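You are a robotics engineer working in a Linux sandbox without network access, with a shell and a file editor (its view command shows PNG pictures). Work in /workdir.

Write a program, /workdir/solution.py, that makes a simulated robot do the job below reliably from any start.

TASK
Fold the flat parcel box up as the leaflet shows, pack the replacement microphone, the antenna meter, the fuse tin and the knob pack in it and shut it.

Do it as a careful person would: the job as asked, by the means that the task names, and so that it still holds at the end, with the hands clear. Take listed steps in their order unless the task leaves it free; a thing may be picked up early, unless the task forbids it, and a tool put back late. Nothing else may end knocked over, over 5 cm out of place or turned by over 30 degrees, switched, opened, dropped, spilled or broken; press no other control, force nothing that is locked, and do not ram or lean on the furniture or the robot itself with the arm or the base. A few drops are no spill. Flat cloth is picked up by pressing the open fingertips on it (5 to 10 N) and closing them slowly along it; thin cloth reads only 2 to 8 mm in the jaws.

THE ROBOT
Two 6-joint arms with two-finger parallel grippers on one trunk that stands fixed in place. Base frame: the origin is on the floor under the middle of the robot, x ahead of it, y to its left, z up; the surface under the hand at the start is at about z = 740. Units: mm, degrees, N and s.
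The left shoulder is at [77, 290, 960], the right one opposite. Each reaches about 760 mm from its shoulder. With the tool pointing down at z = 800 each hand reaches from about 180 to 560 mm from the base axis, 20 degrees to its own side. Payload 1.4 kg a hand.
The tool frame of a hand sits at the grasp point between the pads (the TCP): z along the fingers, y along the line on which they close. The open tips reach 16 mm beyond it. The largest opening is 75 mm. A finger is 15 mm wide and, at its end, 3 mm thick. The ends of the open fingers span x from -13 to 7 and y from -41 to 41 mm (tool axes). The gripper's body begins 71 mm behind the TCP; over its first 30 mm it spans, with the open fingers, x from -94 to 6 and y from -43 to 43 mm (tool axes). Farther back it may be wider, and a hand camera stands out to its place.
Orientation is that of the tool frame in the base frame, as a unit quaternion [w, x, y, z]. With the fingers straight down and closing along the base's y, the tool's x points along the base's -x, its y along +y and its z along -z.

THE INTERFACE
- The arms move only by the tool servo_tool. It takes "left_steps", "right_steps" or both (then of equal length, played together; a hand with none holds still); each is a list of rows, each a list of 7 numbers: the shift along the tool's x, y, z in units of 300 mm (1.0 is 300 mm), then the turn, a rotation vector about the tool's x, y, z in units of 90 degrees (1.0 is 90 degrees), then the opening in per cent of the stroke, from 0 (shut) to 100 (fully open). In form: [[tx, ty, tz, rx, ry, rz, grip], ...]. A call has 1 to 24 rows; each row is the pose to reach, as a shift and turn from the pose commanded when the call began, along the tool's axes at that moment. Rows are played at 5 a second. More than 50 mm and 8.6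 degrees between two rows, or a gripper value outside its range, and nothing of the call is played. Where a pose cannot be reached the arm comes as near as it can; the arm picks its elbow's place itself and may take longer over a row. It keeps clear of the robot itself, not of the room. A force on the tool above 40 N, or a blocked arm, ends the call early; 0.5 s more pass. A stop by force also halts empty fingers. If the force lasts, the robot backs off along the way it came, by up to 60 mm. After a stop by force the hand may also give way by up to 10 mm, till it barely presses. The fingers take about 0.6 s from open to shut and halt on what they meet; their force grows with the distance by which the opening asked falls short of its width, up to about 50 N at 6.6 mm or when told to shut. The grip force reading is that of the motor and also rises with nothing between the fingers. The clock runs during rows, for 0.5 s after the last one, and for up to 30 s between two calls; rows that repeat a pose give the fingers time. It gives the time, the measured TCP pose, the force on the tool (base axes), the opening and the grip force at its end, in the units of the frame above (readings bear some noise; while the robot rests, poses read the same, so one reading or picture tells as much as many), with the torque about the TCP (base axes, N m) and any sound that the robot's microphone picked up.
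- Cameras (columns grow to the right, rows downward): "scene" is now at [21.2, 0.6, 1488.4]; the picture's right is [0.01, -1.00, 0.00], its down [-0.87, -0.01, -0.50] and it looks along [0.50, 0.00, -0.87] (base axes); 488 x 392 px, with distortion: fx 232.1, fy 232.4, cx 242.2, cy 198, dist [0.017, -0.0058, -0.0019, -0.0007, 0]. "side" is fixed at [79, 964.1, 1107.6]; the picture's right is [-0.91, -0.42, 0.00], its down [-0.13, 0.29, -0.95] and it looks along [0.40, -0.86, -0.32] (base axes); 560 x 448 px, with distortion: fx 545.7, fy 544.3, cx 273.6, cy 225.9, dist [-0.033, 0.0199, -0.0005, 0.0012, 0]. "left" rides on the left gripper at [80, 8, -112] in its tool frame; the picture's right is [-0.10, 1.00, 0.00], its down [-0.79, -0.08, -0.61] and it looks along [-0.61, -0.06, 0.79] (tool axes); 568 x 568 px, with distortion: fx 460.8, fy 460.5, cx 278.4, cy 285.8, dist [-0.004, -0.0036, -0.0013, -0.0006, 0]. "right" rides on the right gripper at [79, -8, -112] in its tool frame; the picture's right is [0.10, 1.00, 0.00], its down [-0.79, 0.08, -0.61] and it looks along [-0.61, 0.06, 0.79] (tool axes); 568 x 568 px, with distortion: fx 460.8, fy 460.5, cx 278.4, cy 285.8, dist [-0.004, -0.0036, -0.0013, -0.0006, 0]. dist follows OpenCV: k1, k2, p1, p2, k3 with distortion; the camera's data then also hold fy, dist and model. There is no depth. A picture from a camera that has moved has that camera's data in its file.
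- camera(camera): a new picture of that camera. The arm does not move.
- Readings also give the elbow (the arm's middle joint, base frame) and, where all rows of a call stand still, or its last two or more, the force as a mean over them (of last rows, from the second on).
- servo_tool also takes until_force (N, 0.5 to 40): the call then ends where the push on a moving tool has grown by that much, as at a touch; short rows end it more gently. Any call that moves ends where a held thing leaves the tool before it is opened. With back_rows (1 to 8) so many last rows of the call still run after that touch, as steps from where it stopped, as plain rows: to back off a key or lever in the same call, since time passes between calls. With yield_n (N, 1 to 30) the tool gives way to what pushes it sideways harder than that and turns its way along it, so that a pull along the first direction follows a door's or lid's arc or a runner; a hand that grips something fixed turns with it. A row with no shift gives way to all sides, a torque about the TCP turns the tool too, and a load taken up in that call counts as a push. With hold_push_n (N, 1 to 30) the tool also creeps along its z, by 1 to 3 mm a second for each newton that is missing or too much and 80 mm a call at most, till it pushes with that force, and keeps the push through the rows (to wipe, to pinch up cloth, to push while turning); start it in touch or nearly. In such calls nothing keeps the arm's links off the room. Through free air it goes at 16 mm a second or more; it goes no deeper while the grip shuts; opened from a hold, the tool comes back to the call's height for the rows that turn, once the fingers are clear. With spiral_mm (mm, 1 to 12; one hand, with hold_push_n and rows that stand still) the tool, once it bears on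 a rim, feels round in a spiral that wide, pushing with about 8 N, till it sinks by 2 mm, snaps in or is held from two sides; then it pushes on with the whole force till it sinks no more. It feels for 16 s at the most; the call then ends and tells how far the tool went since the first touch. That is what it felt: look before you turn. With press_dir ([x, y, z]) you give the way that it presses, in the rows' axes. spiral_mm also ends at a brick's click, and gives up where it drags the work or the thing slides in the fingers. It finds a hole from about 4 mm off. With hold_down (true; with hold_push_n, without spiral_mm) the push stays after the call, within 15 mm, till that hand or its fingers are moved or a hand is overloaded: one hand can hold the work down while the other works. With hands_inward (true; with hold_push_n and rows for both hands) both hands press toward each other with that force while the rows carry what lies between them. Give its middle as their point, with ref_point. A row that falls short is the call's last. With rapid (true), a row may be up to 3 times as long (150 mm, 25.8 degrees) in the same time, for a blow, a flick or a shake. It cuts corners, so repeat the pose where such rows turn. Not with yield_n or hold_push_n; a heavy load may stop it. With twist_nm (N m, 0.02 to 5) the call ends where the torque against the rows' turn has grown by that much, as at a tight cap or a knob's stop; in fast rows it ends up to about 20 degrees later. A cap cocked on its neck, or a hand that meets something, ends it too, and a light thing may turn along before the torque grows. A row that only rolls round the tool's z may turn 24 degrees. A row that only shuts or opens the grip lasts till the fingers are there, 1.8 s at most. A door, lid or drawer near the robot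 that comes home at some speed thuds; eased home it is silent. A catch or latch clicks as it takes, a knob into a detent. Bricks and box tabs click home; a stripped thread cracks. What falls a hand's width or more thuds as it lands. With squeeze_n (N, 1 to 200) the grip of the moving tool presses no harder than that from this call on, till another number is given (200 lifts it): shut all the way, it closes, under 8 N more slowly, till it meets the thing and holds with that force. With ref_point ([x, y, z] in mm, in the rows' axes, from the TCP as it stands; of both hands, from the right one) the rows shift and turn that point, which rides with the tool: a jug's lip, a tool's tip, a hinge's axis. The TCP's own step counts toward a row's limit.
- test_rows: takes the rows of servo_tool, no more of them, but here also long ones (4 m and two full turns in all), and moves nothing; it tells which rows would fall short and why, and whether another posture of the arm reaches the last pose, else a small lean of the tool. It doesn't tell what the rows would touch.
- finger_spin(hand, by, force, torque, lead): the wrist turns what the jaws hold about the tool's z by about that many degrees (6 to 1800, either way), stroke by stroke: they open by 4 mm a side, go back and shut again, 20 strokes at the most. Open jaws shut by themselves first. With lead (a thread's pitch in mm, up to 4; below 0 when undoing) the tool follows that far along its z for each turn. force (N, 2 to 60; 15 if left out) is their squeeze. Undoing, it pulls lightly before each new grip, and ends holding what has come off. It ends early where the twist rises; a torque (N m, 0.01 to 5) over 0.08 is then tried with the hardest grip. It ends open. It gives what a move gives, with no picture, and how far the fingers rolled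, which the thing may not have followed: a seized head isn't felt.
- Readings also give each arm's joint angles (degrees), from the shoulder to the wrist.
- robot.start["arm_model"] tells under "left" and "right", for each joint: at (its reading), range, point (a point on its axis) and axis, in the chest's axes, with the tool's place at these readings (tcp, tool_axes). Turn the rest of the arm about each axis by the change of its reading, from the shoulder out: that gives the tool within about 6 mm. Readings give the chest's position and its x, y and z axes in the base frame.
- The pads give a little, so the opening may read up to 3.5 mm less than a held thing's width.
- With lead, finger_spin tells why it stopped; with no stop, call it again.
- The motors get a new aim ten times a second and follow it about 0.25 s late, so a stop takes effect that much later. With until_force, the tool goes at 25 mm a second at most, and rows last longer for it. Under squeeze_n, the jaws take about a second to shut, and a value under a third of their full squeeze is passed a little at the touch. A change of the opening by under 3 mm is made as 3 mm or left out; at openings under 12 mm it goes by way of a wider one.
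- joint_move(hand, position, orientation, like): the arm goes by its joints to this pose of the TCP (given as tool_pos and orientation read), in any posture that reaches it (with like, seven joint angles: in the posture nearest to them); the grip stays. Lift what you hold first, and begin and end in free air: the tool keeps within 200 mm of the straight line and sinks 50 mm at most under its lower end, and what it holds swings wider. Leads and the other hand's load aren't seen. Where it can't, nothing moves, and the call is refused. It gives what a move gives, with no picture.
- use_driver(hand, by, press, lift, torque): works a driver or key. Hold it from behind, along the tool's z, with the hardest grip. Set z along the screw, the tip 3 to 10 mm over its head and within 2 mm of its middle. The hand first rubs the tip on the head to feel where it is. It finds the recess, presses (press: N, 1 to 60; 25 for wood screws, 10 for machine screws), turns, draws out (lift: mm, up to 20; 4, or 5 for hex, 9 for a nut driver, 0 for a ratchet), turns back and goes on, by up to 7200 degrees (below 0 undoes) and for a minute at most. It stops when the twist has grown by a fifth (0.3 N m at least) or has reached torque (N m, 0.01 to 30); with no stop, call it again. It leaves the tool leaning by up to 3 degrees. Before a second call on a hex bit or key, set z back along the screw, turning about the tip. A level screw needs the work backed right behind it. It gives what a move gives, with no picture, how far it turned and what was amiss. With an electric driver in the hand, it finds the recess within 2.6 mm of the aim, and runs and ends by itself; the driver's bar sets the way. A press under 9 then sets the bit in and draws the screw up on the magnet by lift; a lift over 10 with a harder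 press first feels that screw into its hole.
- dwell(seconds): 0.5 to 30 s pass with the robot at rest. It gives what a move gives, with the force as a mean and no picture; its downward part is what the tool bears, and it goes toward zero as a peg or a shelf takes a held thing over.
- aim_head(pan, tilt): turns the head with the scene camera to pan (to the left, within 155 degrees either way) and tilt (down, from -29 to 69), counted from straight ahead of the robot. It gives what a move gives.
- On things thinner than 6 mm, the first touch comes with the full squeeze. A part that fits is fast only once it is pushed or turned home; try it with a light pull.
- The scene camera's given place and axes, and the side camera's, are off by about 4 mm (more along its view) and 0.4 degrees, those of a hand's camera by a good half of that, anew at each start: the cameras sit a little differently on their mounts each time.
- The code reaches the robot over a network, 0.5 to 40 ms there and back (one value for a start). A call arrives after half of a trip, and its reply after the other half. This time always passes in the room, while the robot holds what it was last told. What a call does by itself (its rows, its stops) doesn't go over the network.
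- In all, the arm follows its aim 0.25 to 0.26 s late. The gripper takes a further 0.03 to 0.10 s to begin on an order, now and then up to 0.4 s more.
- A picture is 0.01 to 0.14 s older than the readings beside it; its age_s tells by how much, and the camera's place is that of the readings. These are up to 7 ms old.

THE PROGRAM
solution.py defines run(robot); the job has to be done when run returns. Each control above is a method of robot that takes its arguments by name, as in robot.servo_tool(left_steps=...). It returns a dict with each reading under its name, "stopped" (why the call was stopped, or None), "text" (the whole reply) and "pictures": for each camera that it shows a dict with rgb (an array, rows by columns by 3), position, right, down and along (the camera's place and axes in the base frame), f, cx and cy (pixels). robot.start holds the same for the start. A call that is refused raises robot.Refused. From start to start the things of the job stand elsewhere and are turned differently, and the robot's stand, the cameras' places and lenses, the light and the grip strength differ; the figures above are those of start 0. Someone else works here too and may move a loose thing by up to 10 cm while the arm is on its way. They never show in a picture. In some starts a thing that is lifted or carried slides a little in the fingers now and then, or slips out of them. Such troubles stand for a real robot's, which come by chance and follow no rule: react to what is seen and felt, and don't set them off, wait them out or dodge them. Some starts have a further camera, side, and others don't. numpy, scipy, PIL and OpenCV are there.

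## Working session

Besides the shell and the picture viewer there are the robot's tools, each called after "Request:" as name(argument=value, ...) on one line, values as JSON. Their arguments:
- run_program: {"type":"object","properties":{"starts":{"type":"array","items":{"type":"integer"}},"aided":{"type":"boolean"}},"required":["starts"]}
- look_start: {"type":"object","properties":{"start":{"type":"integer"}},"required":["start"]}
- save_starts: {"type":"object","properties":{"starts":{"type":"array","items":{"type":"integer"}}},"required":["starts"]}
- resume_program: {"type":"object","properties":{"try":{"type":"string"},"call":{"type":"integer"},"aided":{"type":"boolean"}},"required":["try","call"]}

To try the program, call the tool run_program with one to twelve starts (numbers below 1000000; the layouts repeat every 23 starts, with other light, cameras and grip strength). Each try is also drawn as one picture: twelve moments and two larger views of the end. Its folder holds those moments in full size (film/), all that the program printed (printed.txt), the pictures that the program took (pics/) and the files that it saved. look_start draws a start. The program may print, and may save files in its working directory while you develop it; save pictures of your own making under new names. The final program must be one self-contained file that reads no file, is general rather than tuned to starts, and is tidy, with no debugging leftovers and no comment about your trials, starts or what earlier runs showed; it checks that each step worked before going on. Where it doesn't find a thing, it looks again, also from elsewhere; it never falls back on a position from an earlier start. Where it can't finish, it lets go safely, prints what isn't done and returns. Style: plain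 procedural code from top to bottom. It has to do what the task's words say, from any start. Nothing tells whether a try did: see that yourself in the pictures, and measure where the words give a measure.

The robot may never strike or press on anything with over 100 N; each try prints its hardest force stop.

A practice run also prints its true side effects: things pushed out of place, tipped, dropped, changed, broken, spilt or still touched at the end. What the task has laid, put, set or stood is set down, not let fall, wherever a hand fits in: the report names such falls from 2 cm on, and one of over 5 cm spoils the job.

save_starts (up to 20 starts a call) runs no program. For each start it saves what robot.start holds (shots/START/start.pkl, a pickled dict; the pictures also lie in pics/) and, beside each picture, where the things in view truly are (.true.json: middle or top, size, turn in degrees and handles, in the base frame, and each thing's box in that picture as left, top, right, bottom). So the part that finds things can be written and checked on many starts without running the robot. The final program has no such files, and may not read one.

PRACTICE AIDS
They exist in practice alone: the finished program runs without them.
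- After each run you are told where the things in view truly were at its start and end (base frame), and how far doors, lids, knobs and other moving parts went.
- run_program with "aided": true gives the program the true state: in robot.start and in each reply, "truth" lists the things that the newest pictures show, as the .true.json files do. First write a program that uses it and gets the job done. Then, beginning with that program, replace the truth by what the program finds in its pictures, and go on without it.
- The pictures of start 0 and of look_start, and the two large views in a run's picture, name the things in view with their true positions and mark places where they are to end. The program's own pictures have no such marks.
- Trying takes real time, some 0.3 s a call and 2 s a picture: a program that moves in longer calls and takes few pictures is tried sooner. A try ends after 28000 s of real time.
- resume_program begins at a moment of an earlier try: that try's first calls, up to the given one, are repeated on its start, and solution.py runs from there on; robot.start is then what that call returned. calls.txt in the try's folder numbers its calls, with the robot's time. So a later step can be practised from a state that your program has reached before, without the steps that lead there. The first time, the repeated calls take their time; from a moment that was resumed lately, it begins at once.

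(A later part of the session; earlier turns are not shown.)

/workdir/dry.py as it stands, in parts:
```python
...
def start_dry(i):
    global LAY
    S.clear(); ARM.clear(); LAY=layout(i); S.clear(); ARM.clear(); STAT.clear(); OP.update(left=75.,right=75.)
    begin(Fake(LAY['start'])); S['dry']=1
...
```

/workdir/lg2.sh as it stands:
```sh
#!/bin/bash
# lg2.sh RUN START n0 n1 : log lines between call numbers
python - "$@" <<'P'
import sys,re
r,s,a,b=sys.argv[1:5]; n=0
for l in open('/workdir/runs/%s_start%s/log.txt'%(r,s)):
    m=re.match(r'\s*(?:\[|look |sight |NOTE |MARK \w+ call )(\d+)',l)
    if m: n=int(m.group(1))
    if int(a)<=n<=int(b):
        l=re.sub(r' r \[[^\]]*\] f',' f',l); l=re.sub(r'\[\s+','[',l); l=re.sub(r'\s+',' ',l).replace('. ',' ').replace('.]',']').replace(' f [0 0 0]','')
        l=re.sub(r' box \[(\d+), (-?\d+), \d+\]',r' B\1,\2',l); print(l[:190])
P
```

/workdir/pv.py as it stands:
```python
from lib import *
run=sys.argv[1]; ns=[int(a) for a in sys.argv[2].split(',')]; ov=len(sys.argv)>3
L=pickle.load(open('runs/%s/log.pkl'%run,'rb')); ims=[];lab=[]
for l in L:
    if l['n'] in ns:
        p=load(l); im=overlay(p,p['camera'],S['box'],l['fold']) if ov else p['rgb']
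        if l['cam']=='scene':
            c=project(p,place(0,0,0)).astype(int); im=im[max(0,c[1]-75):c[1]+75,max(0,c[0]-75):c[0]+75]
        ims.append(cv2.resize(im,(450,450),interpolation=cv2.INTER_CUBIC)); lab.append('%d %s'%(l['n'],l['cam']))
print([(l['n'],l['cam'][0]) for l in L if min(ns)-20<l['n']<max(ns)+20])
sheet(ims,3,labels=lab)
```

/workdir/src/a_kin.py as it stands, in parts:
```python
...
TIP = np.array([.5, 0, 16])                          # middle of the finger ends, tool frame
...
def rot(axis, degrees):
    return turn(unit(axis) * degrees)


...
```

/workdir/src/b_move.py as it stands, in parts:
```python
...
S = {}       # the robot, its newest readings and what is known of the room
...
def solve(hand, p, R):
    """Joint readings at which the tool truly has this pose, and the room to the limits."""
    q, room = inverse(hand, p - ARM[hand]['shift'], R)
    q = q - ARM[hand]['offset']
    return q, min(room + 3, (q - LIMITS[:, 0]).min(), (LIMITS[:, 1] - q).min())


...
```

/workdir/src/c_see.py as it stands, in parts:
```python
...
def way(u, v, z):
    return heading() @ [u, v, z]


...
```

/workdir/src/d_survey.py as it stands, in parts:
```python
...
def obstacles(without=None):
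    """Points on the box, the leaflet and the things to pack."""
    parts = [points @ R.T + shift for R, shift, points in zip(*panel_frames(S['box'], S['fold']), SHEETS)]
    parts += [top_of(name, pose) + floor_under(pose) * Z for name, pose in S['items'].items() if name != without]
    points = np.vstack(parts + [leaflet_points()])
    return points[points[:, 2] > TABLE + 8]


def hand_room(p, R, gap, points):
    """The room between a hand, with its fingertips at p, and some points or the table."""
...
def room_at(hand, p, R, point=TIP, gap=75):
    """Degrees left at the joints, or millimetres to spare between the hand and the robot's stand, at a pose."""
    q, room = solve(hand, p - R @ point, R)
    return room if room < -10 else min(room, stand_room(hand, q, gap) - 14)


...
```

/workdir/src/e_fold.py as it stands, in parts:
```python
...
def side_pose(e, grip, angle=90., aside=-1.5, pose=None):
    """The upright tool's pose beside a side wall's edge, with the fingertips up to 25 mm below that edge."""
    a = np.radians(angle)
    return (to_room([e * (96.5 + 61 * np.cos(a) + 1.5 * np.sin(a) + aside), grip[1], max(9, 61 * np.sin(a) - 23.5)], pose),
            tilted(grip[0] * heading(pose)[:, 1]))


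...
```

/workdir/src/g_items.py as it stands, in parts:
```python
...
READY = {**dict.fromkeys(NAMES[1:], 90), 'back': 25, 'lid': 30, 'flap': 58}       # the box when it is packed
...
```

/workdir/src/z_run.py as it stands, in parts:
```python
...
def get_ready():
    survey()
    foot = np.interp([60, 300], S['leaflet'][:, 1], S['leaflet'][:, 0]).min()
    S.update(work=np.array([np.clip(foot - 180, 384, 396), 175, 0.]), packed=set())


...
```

Request:
resume_program(try="061_start14", call=1151, aided=true)

```text
start 14: the program ran to its end; ended at 2294 s after 458 calls; force stops 0; side effects: none; picture: runs/062_start14/film.png
truly, at the start (base frame, mm): flat parcel box middle [488.0, 291.0, 741.0], turned 19.0 degrees; replacement microphone middle [410.0, -54.0, 752.0], turned 62.0 degrees; flat parcel box inside top [488.0, 293.0, 743.0], turned 19.0 degrees; antenna meter middle [684.0, -102.0, 751.0], turned 68.0 degrees; fuse tin middle [649.0, 29.0, 749.0], turned -142.0 degrees; knob pack middle [546.0, 7.0, 750.0], turned -72.0 degrees; flat parcel box left side middle [368.0, 250.0, 741.0], turned to 0.0 degrees (shut 90.0, open 0.0); flat parcel box left front ear middle [402.0, 150.0, 741.0], turned to -0.0 degrees (shut 90.0, open 0.0); flat parcel box left back ear middle [334.0, 349.0, 741.0], turned to 0.0 degrees (shut 90.0, open 0.0); flat parcel box front wall middle [524.0, 187.0, 741.0], turned to -0.0 degrees (shut 90.0, open 0.0); flat parcel box back wall middle [453.0, 395.0, 741.0], turned to -0.0 degrees (shut 90.0, open 0.0); flat parcel box wall top middle [535.0, 155.0, 741.0], turned to -0.0 degrees (shut 90.0, open 0.0); flat parcel box left lid wing middle [308.0, 460.0, 741.0], turned to 0.0 degrees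 (shut 90.0, open 0.0); flat parcel box inner wall middle [546.0, 124.0, 741.0], turned to -0.0 degrees (shut 90.0, open 0.0); flat parcel box lid middle [419.0, 494.0, 741.0], turned to 0.0 degrees (shut 90.0, open 0.0); flat parcel box right side middle [609.0, 332.0, 741.0], turned to -0.0 degrees (shut 90.0, open 0.0)
truly, at the end (base frame, mm): flat parcel box middle [393.0, 69.0, 741.0], turned 5.0 degrees; replacement microphone middle [352.0, 42.0, 755.0], turned 94.0 degrees; flat parcel box inside top [393.0, 71.0, 743.0], turned 5.0 degrees; antenna meter middle [424.0, 99.0, 754.0], turned 95.0 degrees; fuse tin middle [342.0, 102.0, 762.0], turned -93.0 degrees; knob pack middle [441.0, 43.0, 753.0], turned -86.0 degrees; flat parcel box wall top middle [400.0, -6.0, 803.0], turned to 83.1 degrees (shut 90.0, open 0.0); flat parcel box inner wall middle [400.0, -2.0, 773.0], turned to 96.2 degrees (shut 90.0, open 0.0); flat parcel box front wall middle [400.0, -10.0, 772.0], turned to 89.6 degrees (shut 90.0, open 0.0); flat parcel box left front ear middle [333.0, -12.0, 773.0], turned to 89.6 degrees (shut 90.0, open 0.0); flat parcel box right front ear middle [466.0, 0.0, 771.0], turned to 89.6 degrees (shut 90.0, open 0.0); flat parcel box left side middle [296.0, 61.0, 772.0], turned to 89.0 degrees (shut 90.0, open 0.0); flat parcel box right side middle [488.0, 78.0, 772.0], turned to 91.2 degrees (shut 90.0, open 0.0); flat parcel box left back ear middle [319.0, 140.0, 773.0], turned to 87.5 degrees (shut 90.0, open 0.0); flat parcel box left lid wing middle [291.0, 175.0, 865.0], turned to 89.1 degrees (shut 90.0, open 0.0); flat parcel box right back ear middle [452.0, 152.0, 771.0], turned to 88.1 degrees (shut 90.0, open 0.0)
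truly, parts that move: flat parcel box left side turns from 90 (shut) to 0 (open) degrees: 0 at the start, 0 to 145.6 on the way, 89 at the end; flat parcel box left front ear turns from 90 (shut) to 0 (open) degrees: -0 at the start, -21.1 to 151.6 on the way, 89.6 at the end; flat parcel box left back ear turns from 90 (shut) to 0 (open) degrees: 0 at the start, -21.3 to 151.3 on the way, 87.5 at the end; flat parcel box front wall turns from 90 (shut) to 0 (open) degrees: -0 at the start, -1.6 to 90.6 on the way, 89.6 at the end; flat parcel box back wall turns from 90 (shut) to 0 (open) degrees: -0 at the start, -1.7 to 90.4 on the way, 44.9 at the end; flat parcel box wall top turns from 90 (shut) to 0 (open) degrees: -0 at the start, -0.2 to 101.7 on the way, 83.1 at the end; flat parcel box left lid wing turns from 90 (shut) to 0 (open) degrees: 0 at the start, -0.8 to 153.2 on the way, 89.1 at the end; flat parcel box inner wall turns from 90 (shut) to 0 (open) degrees: -0 at the start, -0.2 to 111.6 on the way, 96.2 at the end
FAILED in shut_lid: GiveUp('the lid does not stay shut') t 2294.2 calls 1609
```

```bash
cd /workdir; ./lg2.sh 062 14 1151 1400 | cut -c1-170 | head -90
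```

```text
MARK shut_lid call 1151 t 1680.8 
 look 1155 right moved [-0.4 3 -0.3] share 0.92 n 112 err [0.2 -1.2 0.6] 
[1160] stop r [1.1 -83.3 49 ] e [1.1 -0.8 -1 ] op 0.0 10.6 BW=21 FW=89 IW=94 LBE=87 LFE=89 LLW=89? LS=89 L=29? LF=58? RBE=87 RFE=89 RLW=88? RS=91 WT=84 B374,61 -5 0 
[1167] push 25 29 l [1.1 152.4 48.2] e [1.1 1.2 1.6] f [-0 -0.4 -0.3] op 0.0 7.5 BW=24 L=31 B374,61 -5 0 
[1168] push 38 31 l [-0.5 137.8 64.4] e [-0.5 -0.9 2.4] f [0.1 -0.4 -0.8] op 0.0 7.5 BW=38 B374,62 -5 0 
[1169] push 51 32 l [1.7 122.6 77 ] e [1.7 -0.4 3.1] f [0 -0.6 -1.3] op 0.0 7.4 BW=48 L=35 B374,62 -5 0 
[1170] push 64 34 l [0 106 84.2] e [0 0.9 2.3] f [0.3 -1.1 -2 ] op 0.0 7.7 BW=59 L=39 B374,62 -5 0 
[1171] push 77 36 l [-0.1 86.4 85.5] e [-0.1 0.6 0.1] f [0.4 -1.3 -2.1] op 0.0 8.2 BW=72 L=43 RBE=89 B374,62 -5 0 
[1172] push 90 38 l [-0.3 69.5 85.7] e [-0.3 3.3 1.2] f [0.8 -2.3 -3 ] op 0.0 7.6 BW=84 LBE=89 B374,62 -5 0 
[1173] push 90 38 l [-0.2 67.1 85.7] e [-0.2 2.7 -1.2] f [0.9 -2.8 -3.1] op 0.0 7.8 BW=86 L=40 B374,62 -5 0 
[1174] push 90 42 l [-0.2 60.9 88.5] e [-0.2 6.3 -6.1] f [0.7 -3.5 -2.3] op 0.0 7.9 BW=90 L=37 B374,62 -5 0 
[1175] push 90 46 l [-1.6 54.2 94.6] e [-1.6 12.5 -8.6] f [0.9 -5.3 -1.9] op 0.0 7.5 B373,60 -4 1 
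 look 1186 scene moved [5.1 -8.7 1.3] share 0.94 n 459 err [6.4 -8.1 1.1] back 45/42 u1.7 s0.9 lid 31/35 u2.0 s0.9 
 shut False 45.336073252219954 30.94906612115168 
 look 1190 right moved [-5.4 -1.5 -0.6] share 0.78 n 89 err [1 -9.5 0.5] 
[1193] around r [-97.8 -26 37.1] e [0.2 -1 -0.4] op 31.0 0.1 BW=42 LBE=87 L=34? RLW=86? B373,59 -4 0 
[1194] gripped r [-98 -25.5 37.9] e [0 -0.5 0.4] op 2.3 33.3 B373,59 -4 0 
[1196] spread r [-101.2 -25.2 36.2] e [0.8 -0.2 -1.3] f [-3 0 -12] op 2.3 33.3 B372,59 -4 1 
 look 1209 right moved [0.6 7.5 0.2] share 0.95 n 110 err [1.7 -2.1 0.5] 
[1215] around r [101.7 -20.8 45.8] e [3.8 4.3 8.4] op 30.4 0.0 B372,59 -4 0 
 look 1229 right moved [0.3 -0.6 -0.6] share 0.78 n 77 err [1.9 -2.7 -0 ] 
[1235] around r [98.5 -22.8 38.7] e [0.6 2.3 1.3] op 30.4 0.0 B372,59 -4 0 
[1236] gripped r [96.3 -23.8 36.7] e [-1.7 1.3 -0.8] op 3.0 29.2 B372,59 -4 0 
[1238] spread r [96.3 -24.5 35.1] e [-5.7 0.6 -2.3] f [3 -0 -12] op 3.0 28.6 B372,59 -4 0 
 look 1250 right moved [-3.8 -1.5 0.2] share 0.93 n 129 err [-2.1 -4.1 0.3] 
[1253] around r [-8.6 -74.9 42.3] e [1.4 0.9 0.3] op 44.9 0.1 B373,59 -4 0 
[1254] gripped r [-8.3 -75.2 44.3] e [1.7 0.6 2.3] op 8.9 38.1 IW=96 B373,59 -4 0 
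[1261] carried r [-13.5 -80.2 41.5] e [-5.3 -4.8 -2.8] f [0 0 -12] op 8.9 37.3 BW=40 B393,64 5 0 
 look 1271 right moved [1.6 -3.5 0 ] share 0.88 n 114 err [1.8 -1.9 0.1] 
[1278] stop r [-0 -83.7 52.3] e [-0 -1.2 2.3] op 0.0 0.0 B393,64 5 0 
[1287] push 45 30 l [-0.5 131.5 68.8] e [-0.5 0.2 0.3] f [0.1 -0.1 -0.1] op 0.0 10.3 BW=42 B393,65 5 0 
[1288] push 54 32 l [0.8 118.8 77.1] e [0.8 -0.8 1.1] f [0 0 -0.2] op 0.0 10.1 BW=52 B393,65 5 0 
[1289] push 63 34 l [2.4 106.2 82.7] e [2.4 -0.5 1.3] f [-0.2 0.1 -0.3] op 0.0 9.8 BW=61 B393,65 5 0 
[1290] push 72 36 l [0.4 94.3 84.2] e [0.4 1.1 -0.4] f [-0.2 -0.1 -0.3] op 0.0 10.5 BW=69 L=37 B393,65 5 0 
[1291] push 81 38 l [-1.2 80.7 84.1] e [-1.2 1.4 -1.4] f [-0.1 -0.3 -0.2] op 0.0 9.6 BW=78 L=39 B393,65 5 0 
[1292] push 90 39 l [-1.1 68.8 83.6] e [-1.1 3.2 -0.5] f [0.2 -1.1 -0.8] op 0.0 9.8 BW=87 LBE=89 B393,65 5 0 
[1293] push 90 39 l [-1.6 66.9 83.2] e [-1.6 3.2 -3.2] f [0.3 -1.5 -0.5] op 0.0 10.1 BW=88 B393,65 5 0 
[1294] push 90 43 l [-0.5 63 86.3] e [-0.5 9 -7.8] f [0.1 -2.6 0.2] op 0.0 9.6 BW=90 L=37 B393,65 5 0 
[1295] push 90 47 l [0.4 56.7 91.9] e [0.4 15.6 -10.8] f [-0.1 -4.7 0.8] op 0.0 10.1 B393,63 5 1 
 look 1307 scene moved [4.4 -6.4 0.3] share 0.97 n 435 err [6 -6.6 0.3] back 46/46 u1.6 s1.0 lid 34/35 u1.8 s1.0 
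 shut False 46.29624373029376 34.457090226524734 
 look 1315 right moved [-5.3 4.1 -0.2] share 0.94 n 133 err [0.7 -2.4 0 ] 
[1318] around r [-97.3 -25 37.5] e [0.7 0 0 ] op 29.7 0.0 BW=44 LBE=87 L=35? B393,63 5 0 
[1319] gripped r [-97.5 -25.6 35.5] e [0.5 -0.6 -2 ] op 2.3 29.7 B393,62 5 0 
[1321] spread r [-100 -25.4 35.2] e [2 -0.4 -2.3] f [-3 0 -12] op 2.3 29.1 B393,62 5 0 
 look 1334 right moved [1.3 -0.1 -0.1] share 0.81 n 88 err [2.3 -2.6 0.2] 
[1340] around r [94.6 -27.1 29.1] e [-3.3 -2 -8.4] op 30.4 0.2 B393,63 5 0 
 look 1351 right moved [0.8 -0.3 -0.1] share 0.79 n 80 err [3.1 -2.9 0.1] 
[1357] around r [97.1 -26.9 33.7] e [-0.7 -1.8 -3.8] op 30.4 0.1 B393,63 5 0 
[1358] gripped r [93.6 -27.6 45.3] e [-4.2 -2.5 7.8] op 3.6 28.9 B393,63 5 4 
[1360] spread r [89.1 -28.3 30.7] e [-12.8 -3.2 -6.8] f [3 0 -12] op 4.6 28.5 B386,61 5 0 
 look 1370 right moved [-1.3 -2.8 0.3] share 0.79 n 110 err [8.5 -3.4 0.2] 
[1372] around r [-10.7 -77.3 42.1] e [-0.7 -1.5 0.1] op 44.9 0.1 BW=43 B386,60 5 0 
[1373] gripped r [-10.2 -76.1 40.8] e [-0.2 -0.3 -1.2] op 8.9 36.5 B386,60 5 0 
[1380] carried r [-12.7 -82.2 39.7] e [-2.5 -6.1 -1.1] f [0 0 -12] op 8.9 36.4 B385,61 4 0 
 look 1392 right moved [-6.3 -6.4 -0.3] share 0.88 n 106 err [1.7 -1.8 0.4] 
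[1398] stop r [-1.1 -84 51 ] e [-1.1 -1.5 1 ] op 0.0 33.0 B385,61 4 0 
```

```bash
cd /workdir; cat > t55.py <<'E'
exec(open('dry.py').read().split("if __name__")[0])
start_dry(14); get_ready(); S['box']=np.array([393,66,5.]); S['fold']={**READY,'back':45,'lid':35}
pts=obstacles()
for e in (-1,1):
  for w in (-1,1):
    for pitch in (0,15,-15):
      p,R=side_pose(e,(w,-25),aside=0); R=rot(way(1,0,0),pitch)@R
      print_=builtins.print
      print_(e,w,pitch,round(room_at('right',p,R)),round(room_at('right',p-55*R[:,2],R)),round(hand_room(p,R,30,pts)),solve('right',p-R@TIP,R)[0].round())
E
python t55.py; python pv.py 062_start14 1209,1229,1334,1351,1186,1307 ov
```

```text
-1 -1 0 36 27 9 [ 58.  47.  81.  52.  90. -37.]
-1 -1 15 55 46 14 [ 54.  37.  99.  33.  80. -40.]
-1 -1 -15 15 1 -22 [ 61.  62.  57.  73.  98. -33.]
-1 1 0 -17 -17 7 [ 50.  34. 104.  41.  90. 135.]
-1 1 15 -13 -11 2 [ 45.  30. 118.  23.  79. 131.]
-1 1 -15 -23 -24 -22 [ 55.  43.  87.  61. 100. 141.]
1 -1 0 -27 -32 9 [ 43.  83.  14.  84.  90. -52.]
1 -1 15 -10 -10 13 [ 39.  81.  14.  76.  78. -56.]
1 -1 -15 -47 -55 -22 [ 46.  85.  14.  91. 101. -48.]
1 1 0 -10 -10 7 [ 35.  82.  14.  84.  90. 120.]
1 1 15 2 3 2 [ 31.  64.  53.  56.  76. 116.]
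1 1 -15 -22 -31 -22 [ 39.  82.  14.  93. 102. 125.]
[(1186, 's'), (1190, 'r'), (1209, 'r'), (1229, 'r'), (1250, 'r'), (1271, 'r'), (1307, 's'), (1315, 'r'), (1334, 'r'), (1351, 'r'), (1370, 'r')]
```

View /workdir/v/a.png

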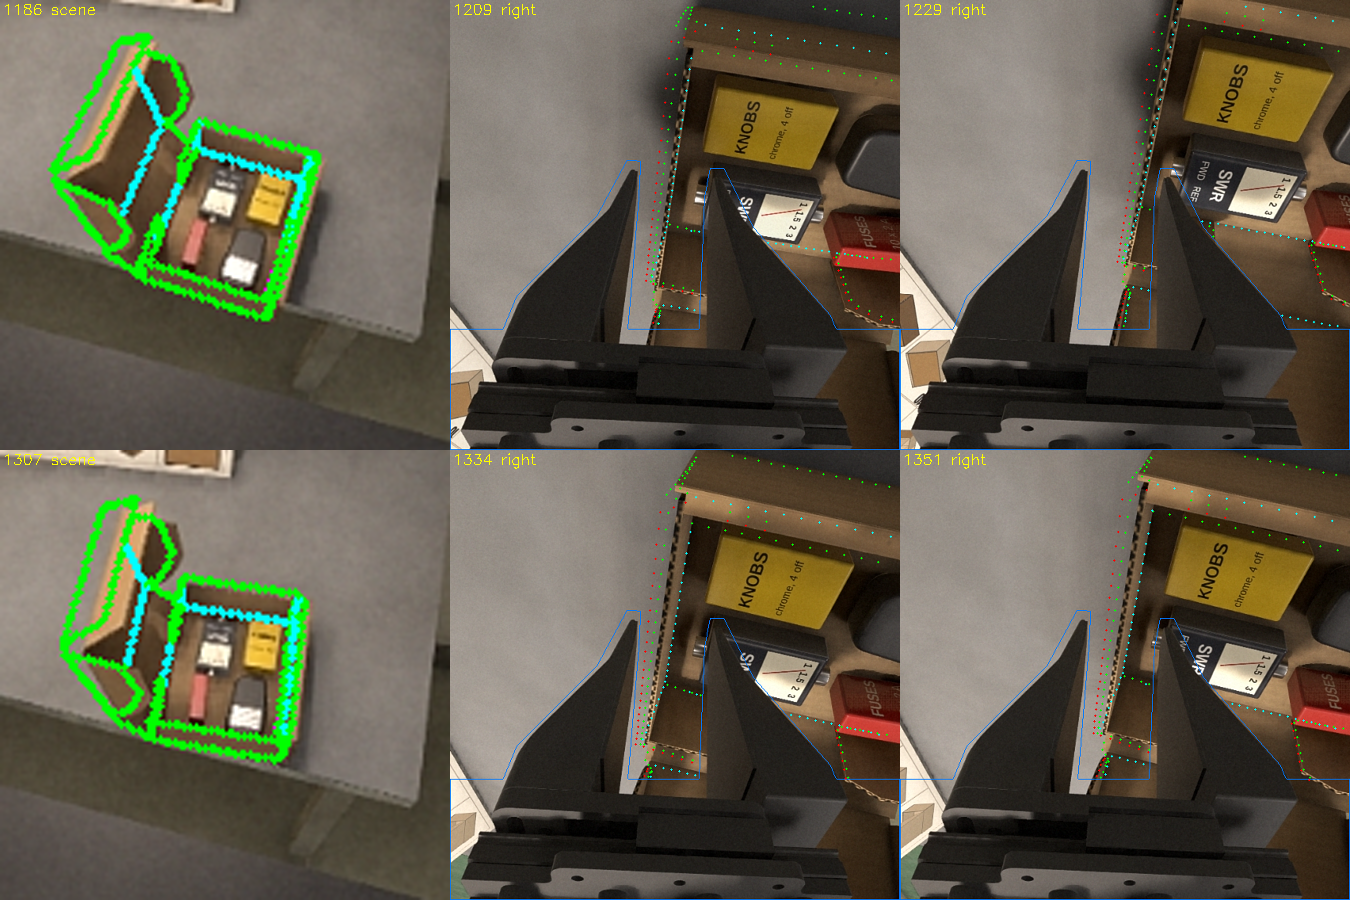

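```bash
cd /workdir && ls && wc -l src/*.py && cat mk.sh
```

```text
__pycache__
arm.py
cal1.py
cal2.py
cal3.py
cal_views.pkl
ck
dall.sh
dev
dry.py
ds.py
e1.py
e10.py
e11.py
e12.py
e2.py
e3.py
e4.py
e5.py
e6.py
e7.py
e8.py
e9.py
ed.py
ends.py
fit7.pkl
geo.py
lg.sh
lg2.sh
lib.py
mk.sh
mont.py
off.py
old
pics
pv.py
rstat.py
runs
sh.py
shots
solution.py
src
start0
t1.py
t10.py
t11.py
t12.py
t13.py
t14.py
t15.py
t16.py
t17.py
t18.py
t19.py
t2.py
t20.py
t21.py
t22.py
t23.py
t24.py
t25.py
t26.py
t27.py
t28.py
t29.py
t3.py
t30.py
t31.py
t32.py
t33.py
t34.py
t35.py
t36.py
t37.py
t38.py
t39.py
t4.py
t40.py
t41.py
t42.py
t43.py
t44.py
t45.py
t46.py
t47.py
t48.py
t49.py
t5.py
t50.py
t51.py
t52.py
t53.py
t54.py
t55.py
t6.py
t7.py
t8.py
t9.py
tab.py
v
x_lift.py
x_p.py
x_seat.py
x_t.py
x_u.py
   100 src/a_kin.py
   226 src/b_move.py
   307 src/c_see.py
   237 src/cc_track.py
   170 src/cd_things.py
   304 src/d_survey.py
   113 src/dbg.py
   445 src/e_fold.py
   240 src/f_lid.py
   322 src/g_items.py
    35 src/z_run.py
  2499 total
#!/bin/bash
cd /workdir; cat src/a_kin.py src/b_move.py src/c_see.py src/cc_track.py src/cd_things.py $(ls src/[d-z]_*.py) src/dbg.py "$@" > solution.py; python -m py_compile solution.py
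```

```bash
cd /workdir && cat src/f_lid.py
```

```text
# ---------------------------------------------------------------- the lid

STATIONS = {'lid': (402, 77, 8), 'wings': (405, 70, 27), 'flap': (405, 110, -3), 'shut': (393, 66, 5),
            'aside': (380, 150, 0)}
LID_GRIP = ([-15, 319, 0], [.34, -.94, 0], -X)      # on the flat blank: the place, the fingers' way, the camera's side
FLAP_GRIP = ([-22, 319, 0], [.5, -.866, 0], -X)


def wall_pose():
    return front_pose(-75.8, 42, 0)


def carry_box(station):
    """Slide the box by its front wall to a station and press it onto the table there."""
    hand = 'right'
    park('left')
    if ARM[hand]['force'].any():
        move(hand, (where(hand), None), rows=3)
    else:
        grab(hand, wall_pose, 45, {}, 9, 40)
    before, stops = S['box'].copy(), []
    slip = where(hand) - wall_pose()[0]
    load = {name: in_box(pose) for name, pose in S['items'].items() if floor_under(pose)}
    for share in np.linspace(0, 1, 9)[1:]:
        S['box'] = before + (STATIONS[station] - before) * share
        p, R = wall_pose()
        stops.append((p + slip, R))
    move(hand, *stops, step=12, angle=3)
    S['items'].update({name: from_box(*spot) for name, spot in load.items()})
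    settle(hand, within=2)
    move(hand, (None, None), force=(0, 0, -12), rows=5)
    st(hand, 'carried')


def put_box(station):
    carry_box(station)
    let_go('right', 36, 60)


def lid_ranges(by):
    return {**about('back', by), **about('lid', by)}


def take(name, grip, gap, ranges, **angles):
    grab('left', lambda: on_panel(name, *grip, **angles), gap, ranges, back=60)
    S['fold'].update(angles)


def bend(name, grip, angles, force=(0, 0, 0)):
    """Move the panel in the left hand's fingers so that the creases come to these angles."""
    start = {key: S['fold'][key] for key in angles}
    count = int(max(abs(angles[key] - start[key]) for key in angles) / 5) + 1
    stops = [on_panel(name, *grip, **{key: start[key] + (angles[key] - start[key]) * i / count for key in angles})
             for i in range(1, count + 1)]
    move('left', *stops, step=14, force=force)
    S['fold'].update(angles)


def raise_lid():
    """Lift the lid by its flap, crease the back wall and then the lid."""
    hand = 'left'
    for _ in range(4):
        if S['fold']['back'] < 10:
            pinch_up('flap', (-10, 288.3, 0), (0, 1, 0), (-1, 0, 0), 53, 27, back=12)
            take('flap', LID_GRIP, 46, about('flap', 12), flap=max(46, S['fold']['flap']))
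            bend('flap', LID_GRIP, dict(back=20, flap=35, lid=3))
        else:
            take('flap', LID_GRIP, 60, {**lid_ranges(10), **about('flap', 15)})
        for back, lid, flap in (45, 6, 22), (70, 9, 10), (90, 14, 0):
            bend('flap', LID_GRIP, dict(back=back, flap=flap, lid=lid), 2 * rot(way(1, 0, 0), back) @ way(0, 1, 0))
        move(hand, (None, None), force=way(0, -1.2, 2), rest=2)
        call('dwell', seconds=4)
        st(hand, 'back set')
        ARM[hand]['force'] = way(0, -.5, -6)
        for back, lid, flap in (82, 22, 3), (76, 27, 6), (66, 36, 8), (56, 46, 10), (48, 54, 10), (44, 58, 10):
            S['fold'].update(back=back, lid=lid, flap=flap)
            steer(hand, on_panel('flap', *LID_GRIP), most=14, step=5, rows=3)
            st(hand, 'lid')
        for _ in range(6):
            short = -steer(hand, on_panel('flap', *LID_GRIP), most=17, step=5, rows=3)[2]
            st(hand, 'lid')
            if short < 1.5:
                break
        call('dwell', seconds=4)
        bend('flap', LID_GRIP, dict(back=45, lid=28, flap=15))
        let_go(hand)
        inspect(hand, {'back': (-3, 70), 'lid': (0, 60), 'flap': (-10, 50)})
        if S['fold']['back'] > 30 and S['fold']['lid'] > 14:
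            return
    raise GiveUp('the lid does not stay up')


def fold_wing(e):
    """Fold a wing far over the lid. The hand brushes the flap back flat as it does so."""
    hand, name = 'left', ENDS[e] + ' wing'
    grip = ([e * 133, 247, 0], -Y, -e * X)
    for most in (156, 158, 160, 160):
        now = int(S['fold'][name])
        first = max(range(now, now + 40, 2), key=lambda a: min(4, room_at(hand, *on_panel(name, *grip, **{name: a}))))
        take(name, grip, 66, lid_ranges(8), **{name: first})
        for back, lid, angle in (50, 24, max(80, first)), (55, 26, 130), (58, 28, most):
            bend(name, grip, {'back': back, 'lid': lid, name: angle})
        call('dwell', seconds=4)
        st(hand, 'wing')
        held = opening(hand) > 1.2
        bend(name, grip, {'back': 45, 'lid': 22, name: springs_to(most)})
        let_go(hand)
        S['fold']['flap'] = -3
        (look if held else inspect)(hand, {name: (0, 115), **lid_ranges(8)})
        if held and S['fold'][name] > 58:
            S['fold'].update({'back': 44, 'lid': 23, name: 88})
            return
    raise GiveUp('the %s does not stay in' % name)


def fold_flap():
    hand = 'left'
    for _ in range(3):
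        take('flap', FLAP_GRIP, 66, {**lid_ranges(8), **about('flap', 20)})
        bend('flap', FLAP_GRIP, dict(back=20, flap=max(50, S['fold']['flap']), lid=24))
        bend('flap', FLAP_GRIP, dict(back=13, flap=104, lid=24), way(0, 3, 1))
        call('dwell', seconds=4)
        st(hand, 'flap')
        bend('flap', FLAP_GRIP, dict(back=30, lid=30, flap=58))
        let_go(hand)
        inspect(hand, {**lid_ranges(16), 'flap': (0, 80)})
        if S['fold']['flap'] > 40:
            return
    raise GiveUp('the flap does not stay in')


def fold_lid():
    carry_box('lid')
    raise_lid()
    carry_box('wings')
    for e in ENDS:
        fold_wing(e)
    carry_box('flap')
    fold_flap()
    put_box('shut')


def lid_pose(back, lid, s, aside=0.):
    """The left hand's pose with its shut fingertips on the outside of the lid, s from its crease."""
    p = on_panel('lid', [0, 140.2 + s, -3.5 - aside], -Y, -X, back=back, lid=lid)[0]
    lean = np.interp(back + lid, (50, 100, 180), (70, 45, 35))
    return p, rot(way(0, 1, 0), -28) @ tilted(way(-1, 0, 0), way(0, 1, 0), lean)


def flap_pose(lid, flap, aside=0.):
    """The right hand's pose with the side of its shut fingers at the flap's edge."""
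    edge = on_panel('flap', [0, 341.3, 0], -Y, -X, back=90, lid=lid, flap=flap)[0]
    return edge + way(0, -5 - aside, -12), front_pose(0, 0, 6)[1]


def push_lid(back, lid, s, **how):
    """Push the lid, s from its crease, to these angles. Tells whether it gave way."""
    miss = np.linalg.norm(steer('left', lid_pose(back, lid, s), **how))
    st('left', 'push %d %d' % (back, lid))
    return miss < 13


def bring_lid_over(back, lid):
    """With the right hand as a stop for the box, push the lid half over. Tells whether its wings went in."""
    move('right', approach('right', lambda: front_pose(-92, 50, 40, 0), 40, 0, {}), step=10)
    settle('right', within=2)
    move('right', front_pose(-82.5, 50, 40, 0), step=3)
    st('right', 'stop')
    p, R = lid_pose(back, lid, 25, 8)
    travel('left', p - 45 * R[:, 2], R, 0)
    move('left', (p, R), step=10)
    settle('left', within=2)
    raised = min(lid + 9, 58)
    return (all(push_lid(*angles, 25, step=8) for angles in np.linspace((back, lid), (90, raised), 6)) and
            all(push_lid(90, *stop, step=6) for stop in zip(np.linspace(raised, 58, 6), (28, 40, 55, 70, 85, 95))))


def tuck_flap():
    """The right hand guides the flap in behind the front wall as the left one presses the lid down."""
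    hand = 'right'
    S['fold'].update(back=90, lid=58)
    move(hand, front_pose(-125, 60, 40, 0), flap_pose(58, S['fold']['flap'], 35), step=12)
    settle(hand, within=3)
    look(hand, {**about('lid', 12), **about('flap', 20)}, 3)
    flap = S['fold']['flap']
    move(hand, flap_pose(58, flap, 8), step=12)
    for angle in np.linspace(flap, 106, 7):
        steer(hand, flap_pose(58, angle), step=4)
    st(hand, 'flap')
    for lid in 62, 66, 70, 74:
        push_lid(90, lid, 95, step=4)
        steer(hand, front_pose(-66, 77, 6, 0), step=4)
    move(hand, front_pose(-120, 82, 15, 0), step=8)
    if not all(push_lid(90, lid, 100, most=12, step=4) for lid in (80, 85, 88, 90, 90)):
        return False
    call('dwell', seconds=4)
    S['fold'].update(lid=90, flap=90)
    return True


def spread_sides():
    """Draw the side walls outward, in case one leans in and stands in the way of a wing."""
    hand = 'right'
    for e in ENDS:
        pose = lambda aside=0.: side_pose(e, (-1, -25), aside=aside)
        grab(hand, pose, 30, {}, squeeze=30)
        move(hand, (None, None), force=-12 * Z, rows=4)
        move(hand, pose(4), force=way(3 * e, 0, -12), rows=5, rest=2)
        st(hand, 'spread')
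        let_go(hand, 24, 60)


def shut_lid():
    ranges = {'back': (10, 92), 'lid': (10, 95)}
    for _ in range(4):
        back, lid = S['fold']['back'], S['fold']['lid']
        wings_in = bring_lid_over(back, lid)
        down = wings_in and tuck_flap()
        if down:
            lift_off('left')
        else:
            move('left', (where('left'), None), rows=3)
            move('right', front_pose(-130, 75, 30, 0), step=10)
            move('left', lid_pose(90, min(lid + 9, 58), 28, 10), lid_pose(back, lid, 25, 10), step=10)
            let_go('left', 0, 45)
            S['fold'].update(back=45, lid=lid + 20 * wings_in, flap=65)
        for hand in SIDE:
            park(hand)
        if not look('scene', ranges, 8):
            find_box()
            inspect('left', ranges)
        print('   shut', down, S['fold']['back'], S['fold']['lid'])
        if S['fold']['back'] + S['fold']['lid'] > 168:
            return
        if not wings_in:
            spread_sides()
        put_box('shut')
    raise GiveUp('the lid does not stay shut')
```

```bash
cd /workdir && cat src/a_kin.py src/b_move.py
```

```text
"""Fold the flat parcel box, pack the four things in it and shut it."""
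import cv2
import numpy as np
from scipy.ndimage import gaussian_filter, gaussian_filter1d, map_coordinates
from scipy.optimize import least_squares
from scipy.spatial import cKDTree
from scipy.spatial.transform import Rotation

# ---------------------------------------------------------------- geometry

X, Y, Z = np.eye(3)
DOWN = np.diag([-1., 1., -1.])
SIDE = {'left': 1, 'right': -1}
LIMITS = np.array([[-148, 173], [-88, 118], [24, 175], [-88, 88], [2, 178], [-118, 118]], float)
STIFFNESS = np.array([80., 80, 80, 10, 10, 10])      # N m per radian
FRICTION = np.array([.47, 1.3, .85, .8, .8, .8])     # degrees by which a joint trails its aim
BACKLASH = np.array([.17, 0, 0, .05, .1, .16])
TIP = np.array([.5, 0, 16])                          # middle of the finger ends, tool frame
HULL = np.array([[x, y * s, z] for s in (-1, 1) for x, y, z in
                 [(0, 41, 16), (-94, 62, -52), (7, 62, -52), (98, 26, -100), (-94, 43, -110)]], float)
TABLE = 740.


def unit(v):
    return np.asarray(v, float) / np.linalg.norm(v)


def turn(vector):
    """Rotation matrix of a rotation vector in degrees."""
    return cv2.Rodrigues(np.radians(np.asarray(vector, float)))[0]


def rot(axis, degrees):
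    return turn(unit(axis) * degrees)


def turn_of(R):
    return np.degrees(Rotation.from_matrix(R).as_rotvec())


def frame(z, x):
    """Tool axes with the fingers along z and the camera's side toward x."""
    z = unit(z)
    x = unit(x - z * np.dot(x, z))
    return np.array([x, np.cross(z, x), z]).T


def forward(hand, q):
    """TCP, tool axes, joint places and joint axes at the joint angles q."""
    s = SIDE[hand]
    R = rot(Z, -s * q[0])
    p1 = np.array([60., 300 * s, 960])
    p2 = p1 + R[:, 0] * 20
    axes = [-s * Z, R[:, 1], R[:, 1], R[:, 1]]
    R = R @ rot(Y, q[1])
    p3 = p2 + R[:, 2] * 264
    R = R @ rot(Y, q[2] - 90)
    p4 = p3 + R @ [245, 0, 60]
    R = R @ rot(Y, q[3] - 90)
    p5 = p4 - R[:, 2] * 74
    axes.append(s * R[:, 0])
    R = R @ rot(X, s * (q[4] - 90))
    axes.append(s * R[:, 2])
    R = R @ rot(Z, s * q[5])
    return p5 + R @ [-44, 0, -166.3], R @ DOWN, np.array([p1, p2, p3, p4, p5, p5]), np.array(axes)


def inverse(hand, p, R):
    """Joint angles for a tool pose, and the room left to the nearest limit (below 0: out of reach)."""
    s = SIDE[hand]
    wrist = p - 44 * R[:, 0] - 166.3 * R[:, 2] - [60, 300 * s, 960]
    azimuth = np.degrees(np.arctan2(wrist[1], wrist[0]))
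    M = rot(Z, -azimuth) @ R @ DOWN
    lean = np.degrees(np.arcsin(np.clip(-M[1, 2], -1, 1)))
    pitch = np.degrees(np.arctan2(M[0, 2], M[2, 2]))
    M = rot(X, -lean) @ rot(Y, -pitch) @ M
    r = np.hypot(wrist[0], wrist[1]) - 20 + 74 * np.sin(np.radians(pitch))
    z = wrist[2] + 74 * np.cos(np.radians(pitch))
    span, fore = np.hypot(r, z), np.hypot(245, 60)
    bend = np.arccos(np.clip((span ** 2 - 264 ** 2 - fore ** 2) / (2 * 264 * fore), -1, 1))
    q2 = np.degrees(np.arctan2(r, z) - np.arctan2(fore * np.sin(bend), 264 + fore * np.cos(bend)))
    q3 = np.degrees(bend + np.arctan2(60, 245))
    q = np.array([-s * azimuth, q2, q3, pitch + 180 - q2 - q3, 90 + s * lean,
                  s * np.degrees(np.arctan2(M[1, 0], M[0, 0]))])
    return q, min((q - LIMITS[:, 0]).min(), (LIMITS[:, 1] - q).min(), (260 + fore - span) / 2 - 3)


def balls(hand, q, gap):
    """The arm as a set of balls: their middles and radii."""
    p, R, places, axes = forward(hand, q)
    tool = lambda *point: p + R @ point
    rods = [(places[1], places[2], 45, 6), (places[2], places[2], 60, 1), (places[2], places[3], 40, 7),
            (places[3], places[4], 38, 3), (places[4], places[4] + axes[4] * SIDE[hand] * 62, 36, 3),
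            (tool(-44, 0, -90), tool(-44, 0, -170), 32, 4), (tool(0, 0, -125), tool(82, 0, -118), 22, 4)]
    rods += [(tool(x, -27, -87), tool(x, 27, -87), 21, 3) for x in (-10, -44, -78)]
    for s in (-1, 1):
        rods += [(tool(0, s * gap / 2, 8), tool(-30, s * (gap / 2 + 4), -32), 13, 4),
                 (tool(-8, s * (gap / 2 + 9), -54), tool(-78, s * (gap / 2 + 9), -60), 17, 4)]
    return (np.vstack([np.linspace(a, b, n) for a, b, radius, n in rods]),
            np.concatenate([[radius] * n for a, b, radius, n in rods]))

# ---------------------------------------------------------------- moving

S = {}       # the robot, its newest readings and what is known of the room
ARM = {}     # for each hand: its calibration and what it was last told


class GiveUp(Exception):
    pass


def call(name, **arguments):
    reply = getattr(S['robot'], name)(**arguments)
    S['read'] = {**S['read'], **reply}
    S['clicks'] += str(reply.get('heard')).count('click')
    return reply


def motors(hand):
    return np.delete(np.array(S['read'][hand + '_joint angles'], float), 2)


def joints(hand):
    return motors(hand) - BACKLASH * np.clip((ARM[hand]['told'] - motors(hand)) / .2, -1, 1)


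def opening(hand):
    return S['read'][hand + '_opening']


def true_pose(hand, q):
    p, R = forward(hand, q + ARM[hand]['offset'])[:2]
    return p + ARM[hand]['shift'], R


def solve(hand, p, R):
    """Joint readings at which the tool truly has this pose, and the room to the limits."""
    q, room = inverse(hand, p - ARM[hand]['shift'], R)
    q = q - ARM[hand]['offset']
    return q, min(room + 3, (q - LIMITS[:, 0]).min(), (LIMITS[:, 1] - q).min())


def nearest(hand, p, R, point):
    """Joint readings that bring a tool point to p, with the tool turned as nearly to R as the joints allow."""
    q, room = solve(hand, p - R @ point, R)
    if room > 2:
        return q

    def errors(q):
        at, axes = true_pose(hand, q)
        return np.r_[at + axes @ point - p, turn_of(axes @ R.T) / 4]

    offset = ARM[hand]['offset']
    low, high = LIMITS[:, 0] + np.maximum(2, -1 - offset), LIMITS[:, 1] - np.maximum(2, offset - 1)
    fit = least_squares(errors, np.clip(q, low + .1, high - .1), bounds=(low, high))
    S['eased'] = max(S.get('eased', 0), 4 * np.abs(fit.fun).max())
    if np.abs(fit.fun).max() > 4:
        raise GiveUp('a pose is out of the %s arm\'s reach' % hand)
    return fit.x


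def where(hand, point=TIP):
    p, R = true_pose(hand, joints(hand))
    return p + R @ point


def arm_gap(readings, gaps):
    """The room between the two arms at these joint readings and openings."""
    (a, r), (b, s) = (balls(hand, readings[hand] + ARM[hand]['offset'], gaps[hand]) for hand in SIDE)
    apart = a[:, None] - b + ARM['left']['shift'] - ARM['right']['shift']
    return (np.linalg.norm(apart, axis=2) - r[:, None] - s).min()


def yielding(hand, q, force, point):
    """By how many degrees the soft joints must be overdriven to push with this force at a tool point."""
    p, R, places, axes = forward(hand, q)
    return np.degrees((np.cross(p + R @ point - places, force) * axes).sum(1) / 1000 / STIFFNESS)


def take_over(hand):
    """Start planning from where the arm stands."""
    q = motors(hand)
    ARM[hand].update(q=q, told=q, way=np.zeros(6), push=np.zeros(6), force=np.zeros(3))


def anchor(hand):
    """After a stop it is not known what the arm was last told: tell it to stay where it is."""
    arm, read = ARM[hand], S['read']
    arm.update(told=motors(hand), adrift=False)
    try:
        call('joint_move', hand=hand, position=read[hand + '_tool_pos'], orientation=read[hand + '_orientation'],
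             like=read[hand + '_joint angles'])
    except S['robot'].Refused as reason:
        print('   anchor refused', reason)
        arm['adrift'] = True


def begin(robot):
    S.update(robot=robot, read=dict(robot.start), clicks=0, gains={}, items={}, box=np.zeros(3),
             fold={name: 0. for name in PANELS if name != 'base'})
    for hand in SIDE:
        ARM[hand] = dict(offset=np.zeros(6), shift=np.zeros(3), mount=np.zeros(6), grip=100., adrift=False,
                         lead=FRICTION.copy(), sag=np.zeros(6))
        take_over(hand)


def aim(hand, q, push, grip):
    """One row: the joint aims that bring the arm to q against its friction."""
    arm = ARM[hand]
    arm['way'] = np.clip(arm['way'] + (q + push - arm['q'] - arm['push']) / .15, -1, 1)
    arm.update(q=q, push=push)
    told = q + arm['lead'] * arm['way'] + arm['sag'] + push
    return np.clip(told, LIMITS[:, 0] + .7, LIMITS[:, 1] - .7), grip, q


def plan(hand, stops, point=TIP, step=35., angle=7., gap=None, force=(0, 0, 0), rest=0, rows=1):
    """Rows that carry a tool point in straight lines through stops, each a place and tool axes."""
    arm = ARM[hand]
    p0, R0 = true_pose(hand, arm['q'])
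    p0, push0, poses = p0 + R0 @ point, arm['push'], []
    for p, R in stops:
        p, R = p0 if p is None else p, R0 if R is None else R
        spin = turn_of(R0.T @ R)
        n = int(np.ceil(max(np.linalg.norm(p - p0) / step, np.linalg.norm(spin) / angle, rows)))
        poses += [(p0 + (p - p0) * i / n, R0 @ turn(spin * i / n)) for i in range(1, n + 1)]
        p0, R0 = p, R
    path = [nearest(hand, p, R, point) for p, R in poses]
    grip = arm['grip'] if gap is None else gap / .75
    aims, arm['force'] = [], np.array(force, float)
    for i, q in enumerate(path):
        share = min(1., (i + 1) / min(len(path), max(rows, 3)))
        push = push0 * (1 - share) + yielding(hand, q, arm['force'], point) * share
        aims.append(aim(hand, q, push, grip))
    return aims + aims[-1:] * rest


def play(plans, **options):
    """Play the rows of one hand or of both. Tells whether all of them ran."""
    queue = {hand: [] for hand in plans}
    last = {hand: ARM[hand]['told'] for hand in plans}
    for i in range(max(map(len, plans.values()))):
        rows = {hand: plans[hand][min(i, len(plans[hand]) - 1)] for hand in plans}
        room = arm_gap({hand: rows[hand][2] if hand in rows else ARM[hand]['q'] for hand in SIDE},
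                       {hand: max(rows[hand][1] * .75 if hand in rows else 0, opening(hand)) for hand in SIDE})
        S['room'] = min(S.get('room', 999), room)
        if room < 0:
            for hand in plans:
                ARM[hand]['q'] = motors(hand)
            raise GiveUp('the arms would touch')
        pairs = [(forward(hand, last[hand]), forward(hand, rows[hand][0])) for hand in plans]
        n = int(max(max(np.linalg.norm(b[0] - a[0]) / 44, np.linalg.norm(turn_of(a[1].T @ b[1])) / 7.8)
                    for a, b in pairs)) + 1
        for hand, (q, grip, _) in rows.items():
            queue[hand] += [(last[hand] + (q - last[hand]) * j / n, grip) for j in range(1, n + 1)]
            last[hand] = q
    for first in range(0, max(map(len, queue.values())), 20):
        steps = {}
        for hand in plans:
            p0, R0 = forward(hand, ARM[hand]['told'])[:2]
            steps[hand + '_steps'] = []
            for q, grip in queue[hand][first:first + 20]:
                p, R = forward(hand, q)[:2]
                row = [*R0.T @ (p - p0) / 300, *turn_of(R0.T @ R) / 90, np.clip(grip, 0, 100)]
                steps[hand + '_steps'].append([float(value) for value in row])
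                ARM[hand].update(told=q, grip=grip)
        reply = call('servo_tool', **steps, **options)
        if reply['stopped'] or any('out of reach' in key for key in reply):
            S['stop'] = str(reply['stopped'])
            for hand in plans:
                take_over(hand)
            for hand in SIDE if reply['stopped'] else plans:
                anchor(hand)
                if ARM[hand]['force'].any():
                    move(hand, (None, None), force=ARM[hand]['force'], rows=3)
            return False
    return True


def move(hand, *stops, squeeze=None, **how):
    """Plan and play. The robot also stops when the card merely slides in the fingers: then go on."""
    for _ in range(3):
        if play({hand: plan(hand, stops, **how)}, **({'squeeze_n': squeeze} if squeeze else {})):
            return True
        if 'left the tool' not in S['stop'] or len(stops) > 1:
            break
    return False


def steer(hand, stop, point=TIP, most=6., **how):
    """A short move against a springy load: what the arm falls short by raises the push of the next one."""
    arm = ARM[hand]
    move(hand, stop, point=point, force=arm['force'], **how)
    p, R = true_pose(hand, arm['q'])
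    miss = p + R @ point - where(hand, point)
    p, R, places, axes = forward(hand, arm['q'])
    levers = np.cross(axes, p + R @ point - places)
    give = levers.T @ (levers / STIFFNESS[:, None]) / 1000
    force = arm['force'] + .7 * np.linalg.solve(give + np.eye(3) * .7, miss)
    arm['force'] = force * min(1., most / max(np.linalg.norm(force), 1e-9))
    return miss


def sweep_joints(hand, goal, gap=None):
    """Rows that go to these joint readings by the joints."""
    arm = ARM[hand]
    grip, arm['force'] = arm['grip'] if gap is None else gap / .75, np.zeros(3)
    path = np.linspace(arm['q'], goal, int(np.abs(goal - arm['q']).max() / 7) + 2)
    return [aim(hand, q, np.zeros(6), grip) for q in path[1:]]


def settle(hand, point=TIP, within=1.):
    """In free air, learn the joints' friction and sag till the arm stands where it should."""
    arm = ARM[hand]
    play({hand: [aim(hand, arm['q'], arm['push'], arm['grip'])]})
    for _ in range(4):
        p, R = true_pose(hand, arm['q'])
        miss = arm['q'] - joints(hand)
        if np.linalg.norm(p + R @ point - where(hand, point)) < within and np.abs(miss).max() < .45:
            break
        off = np.abs(miss) > [.09, .09, .09, .17, .17, .25]
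        lesson = np.clip(miss, -.6, .6) * (np.abs(arm['way']) > .9) * off
        arm['lead'] = np.clip(arm['lead'] + lesson * arm['way'] / 2, .6 * FRICTION, 1.5 * FRICTION)
        arm['sag'] = np.clip(arm['sag'] + lesson / 2, -1.2, 1.2)
        arm['way'] = np.where(off, np.sign(miss), arm['way'])
        play({hand: [aim(hand, arm['q'], arm['push'], arm['grip'])] * 2})
```

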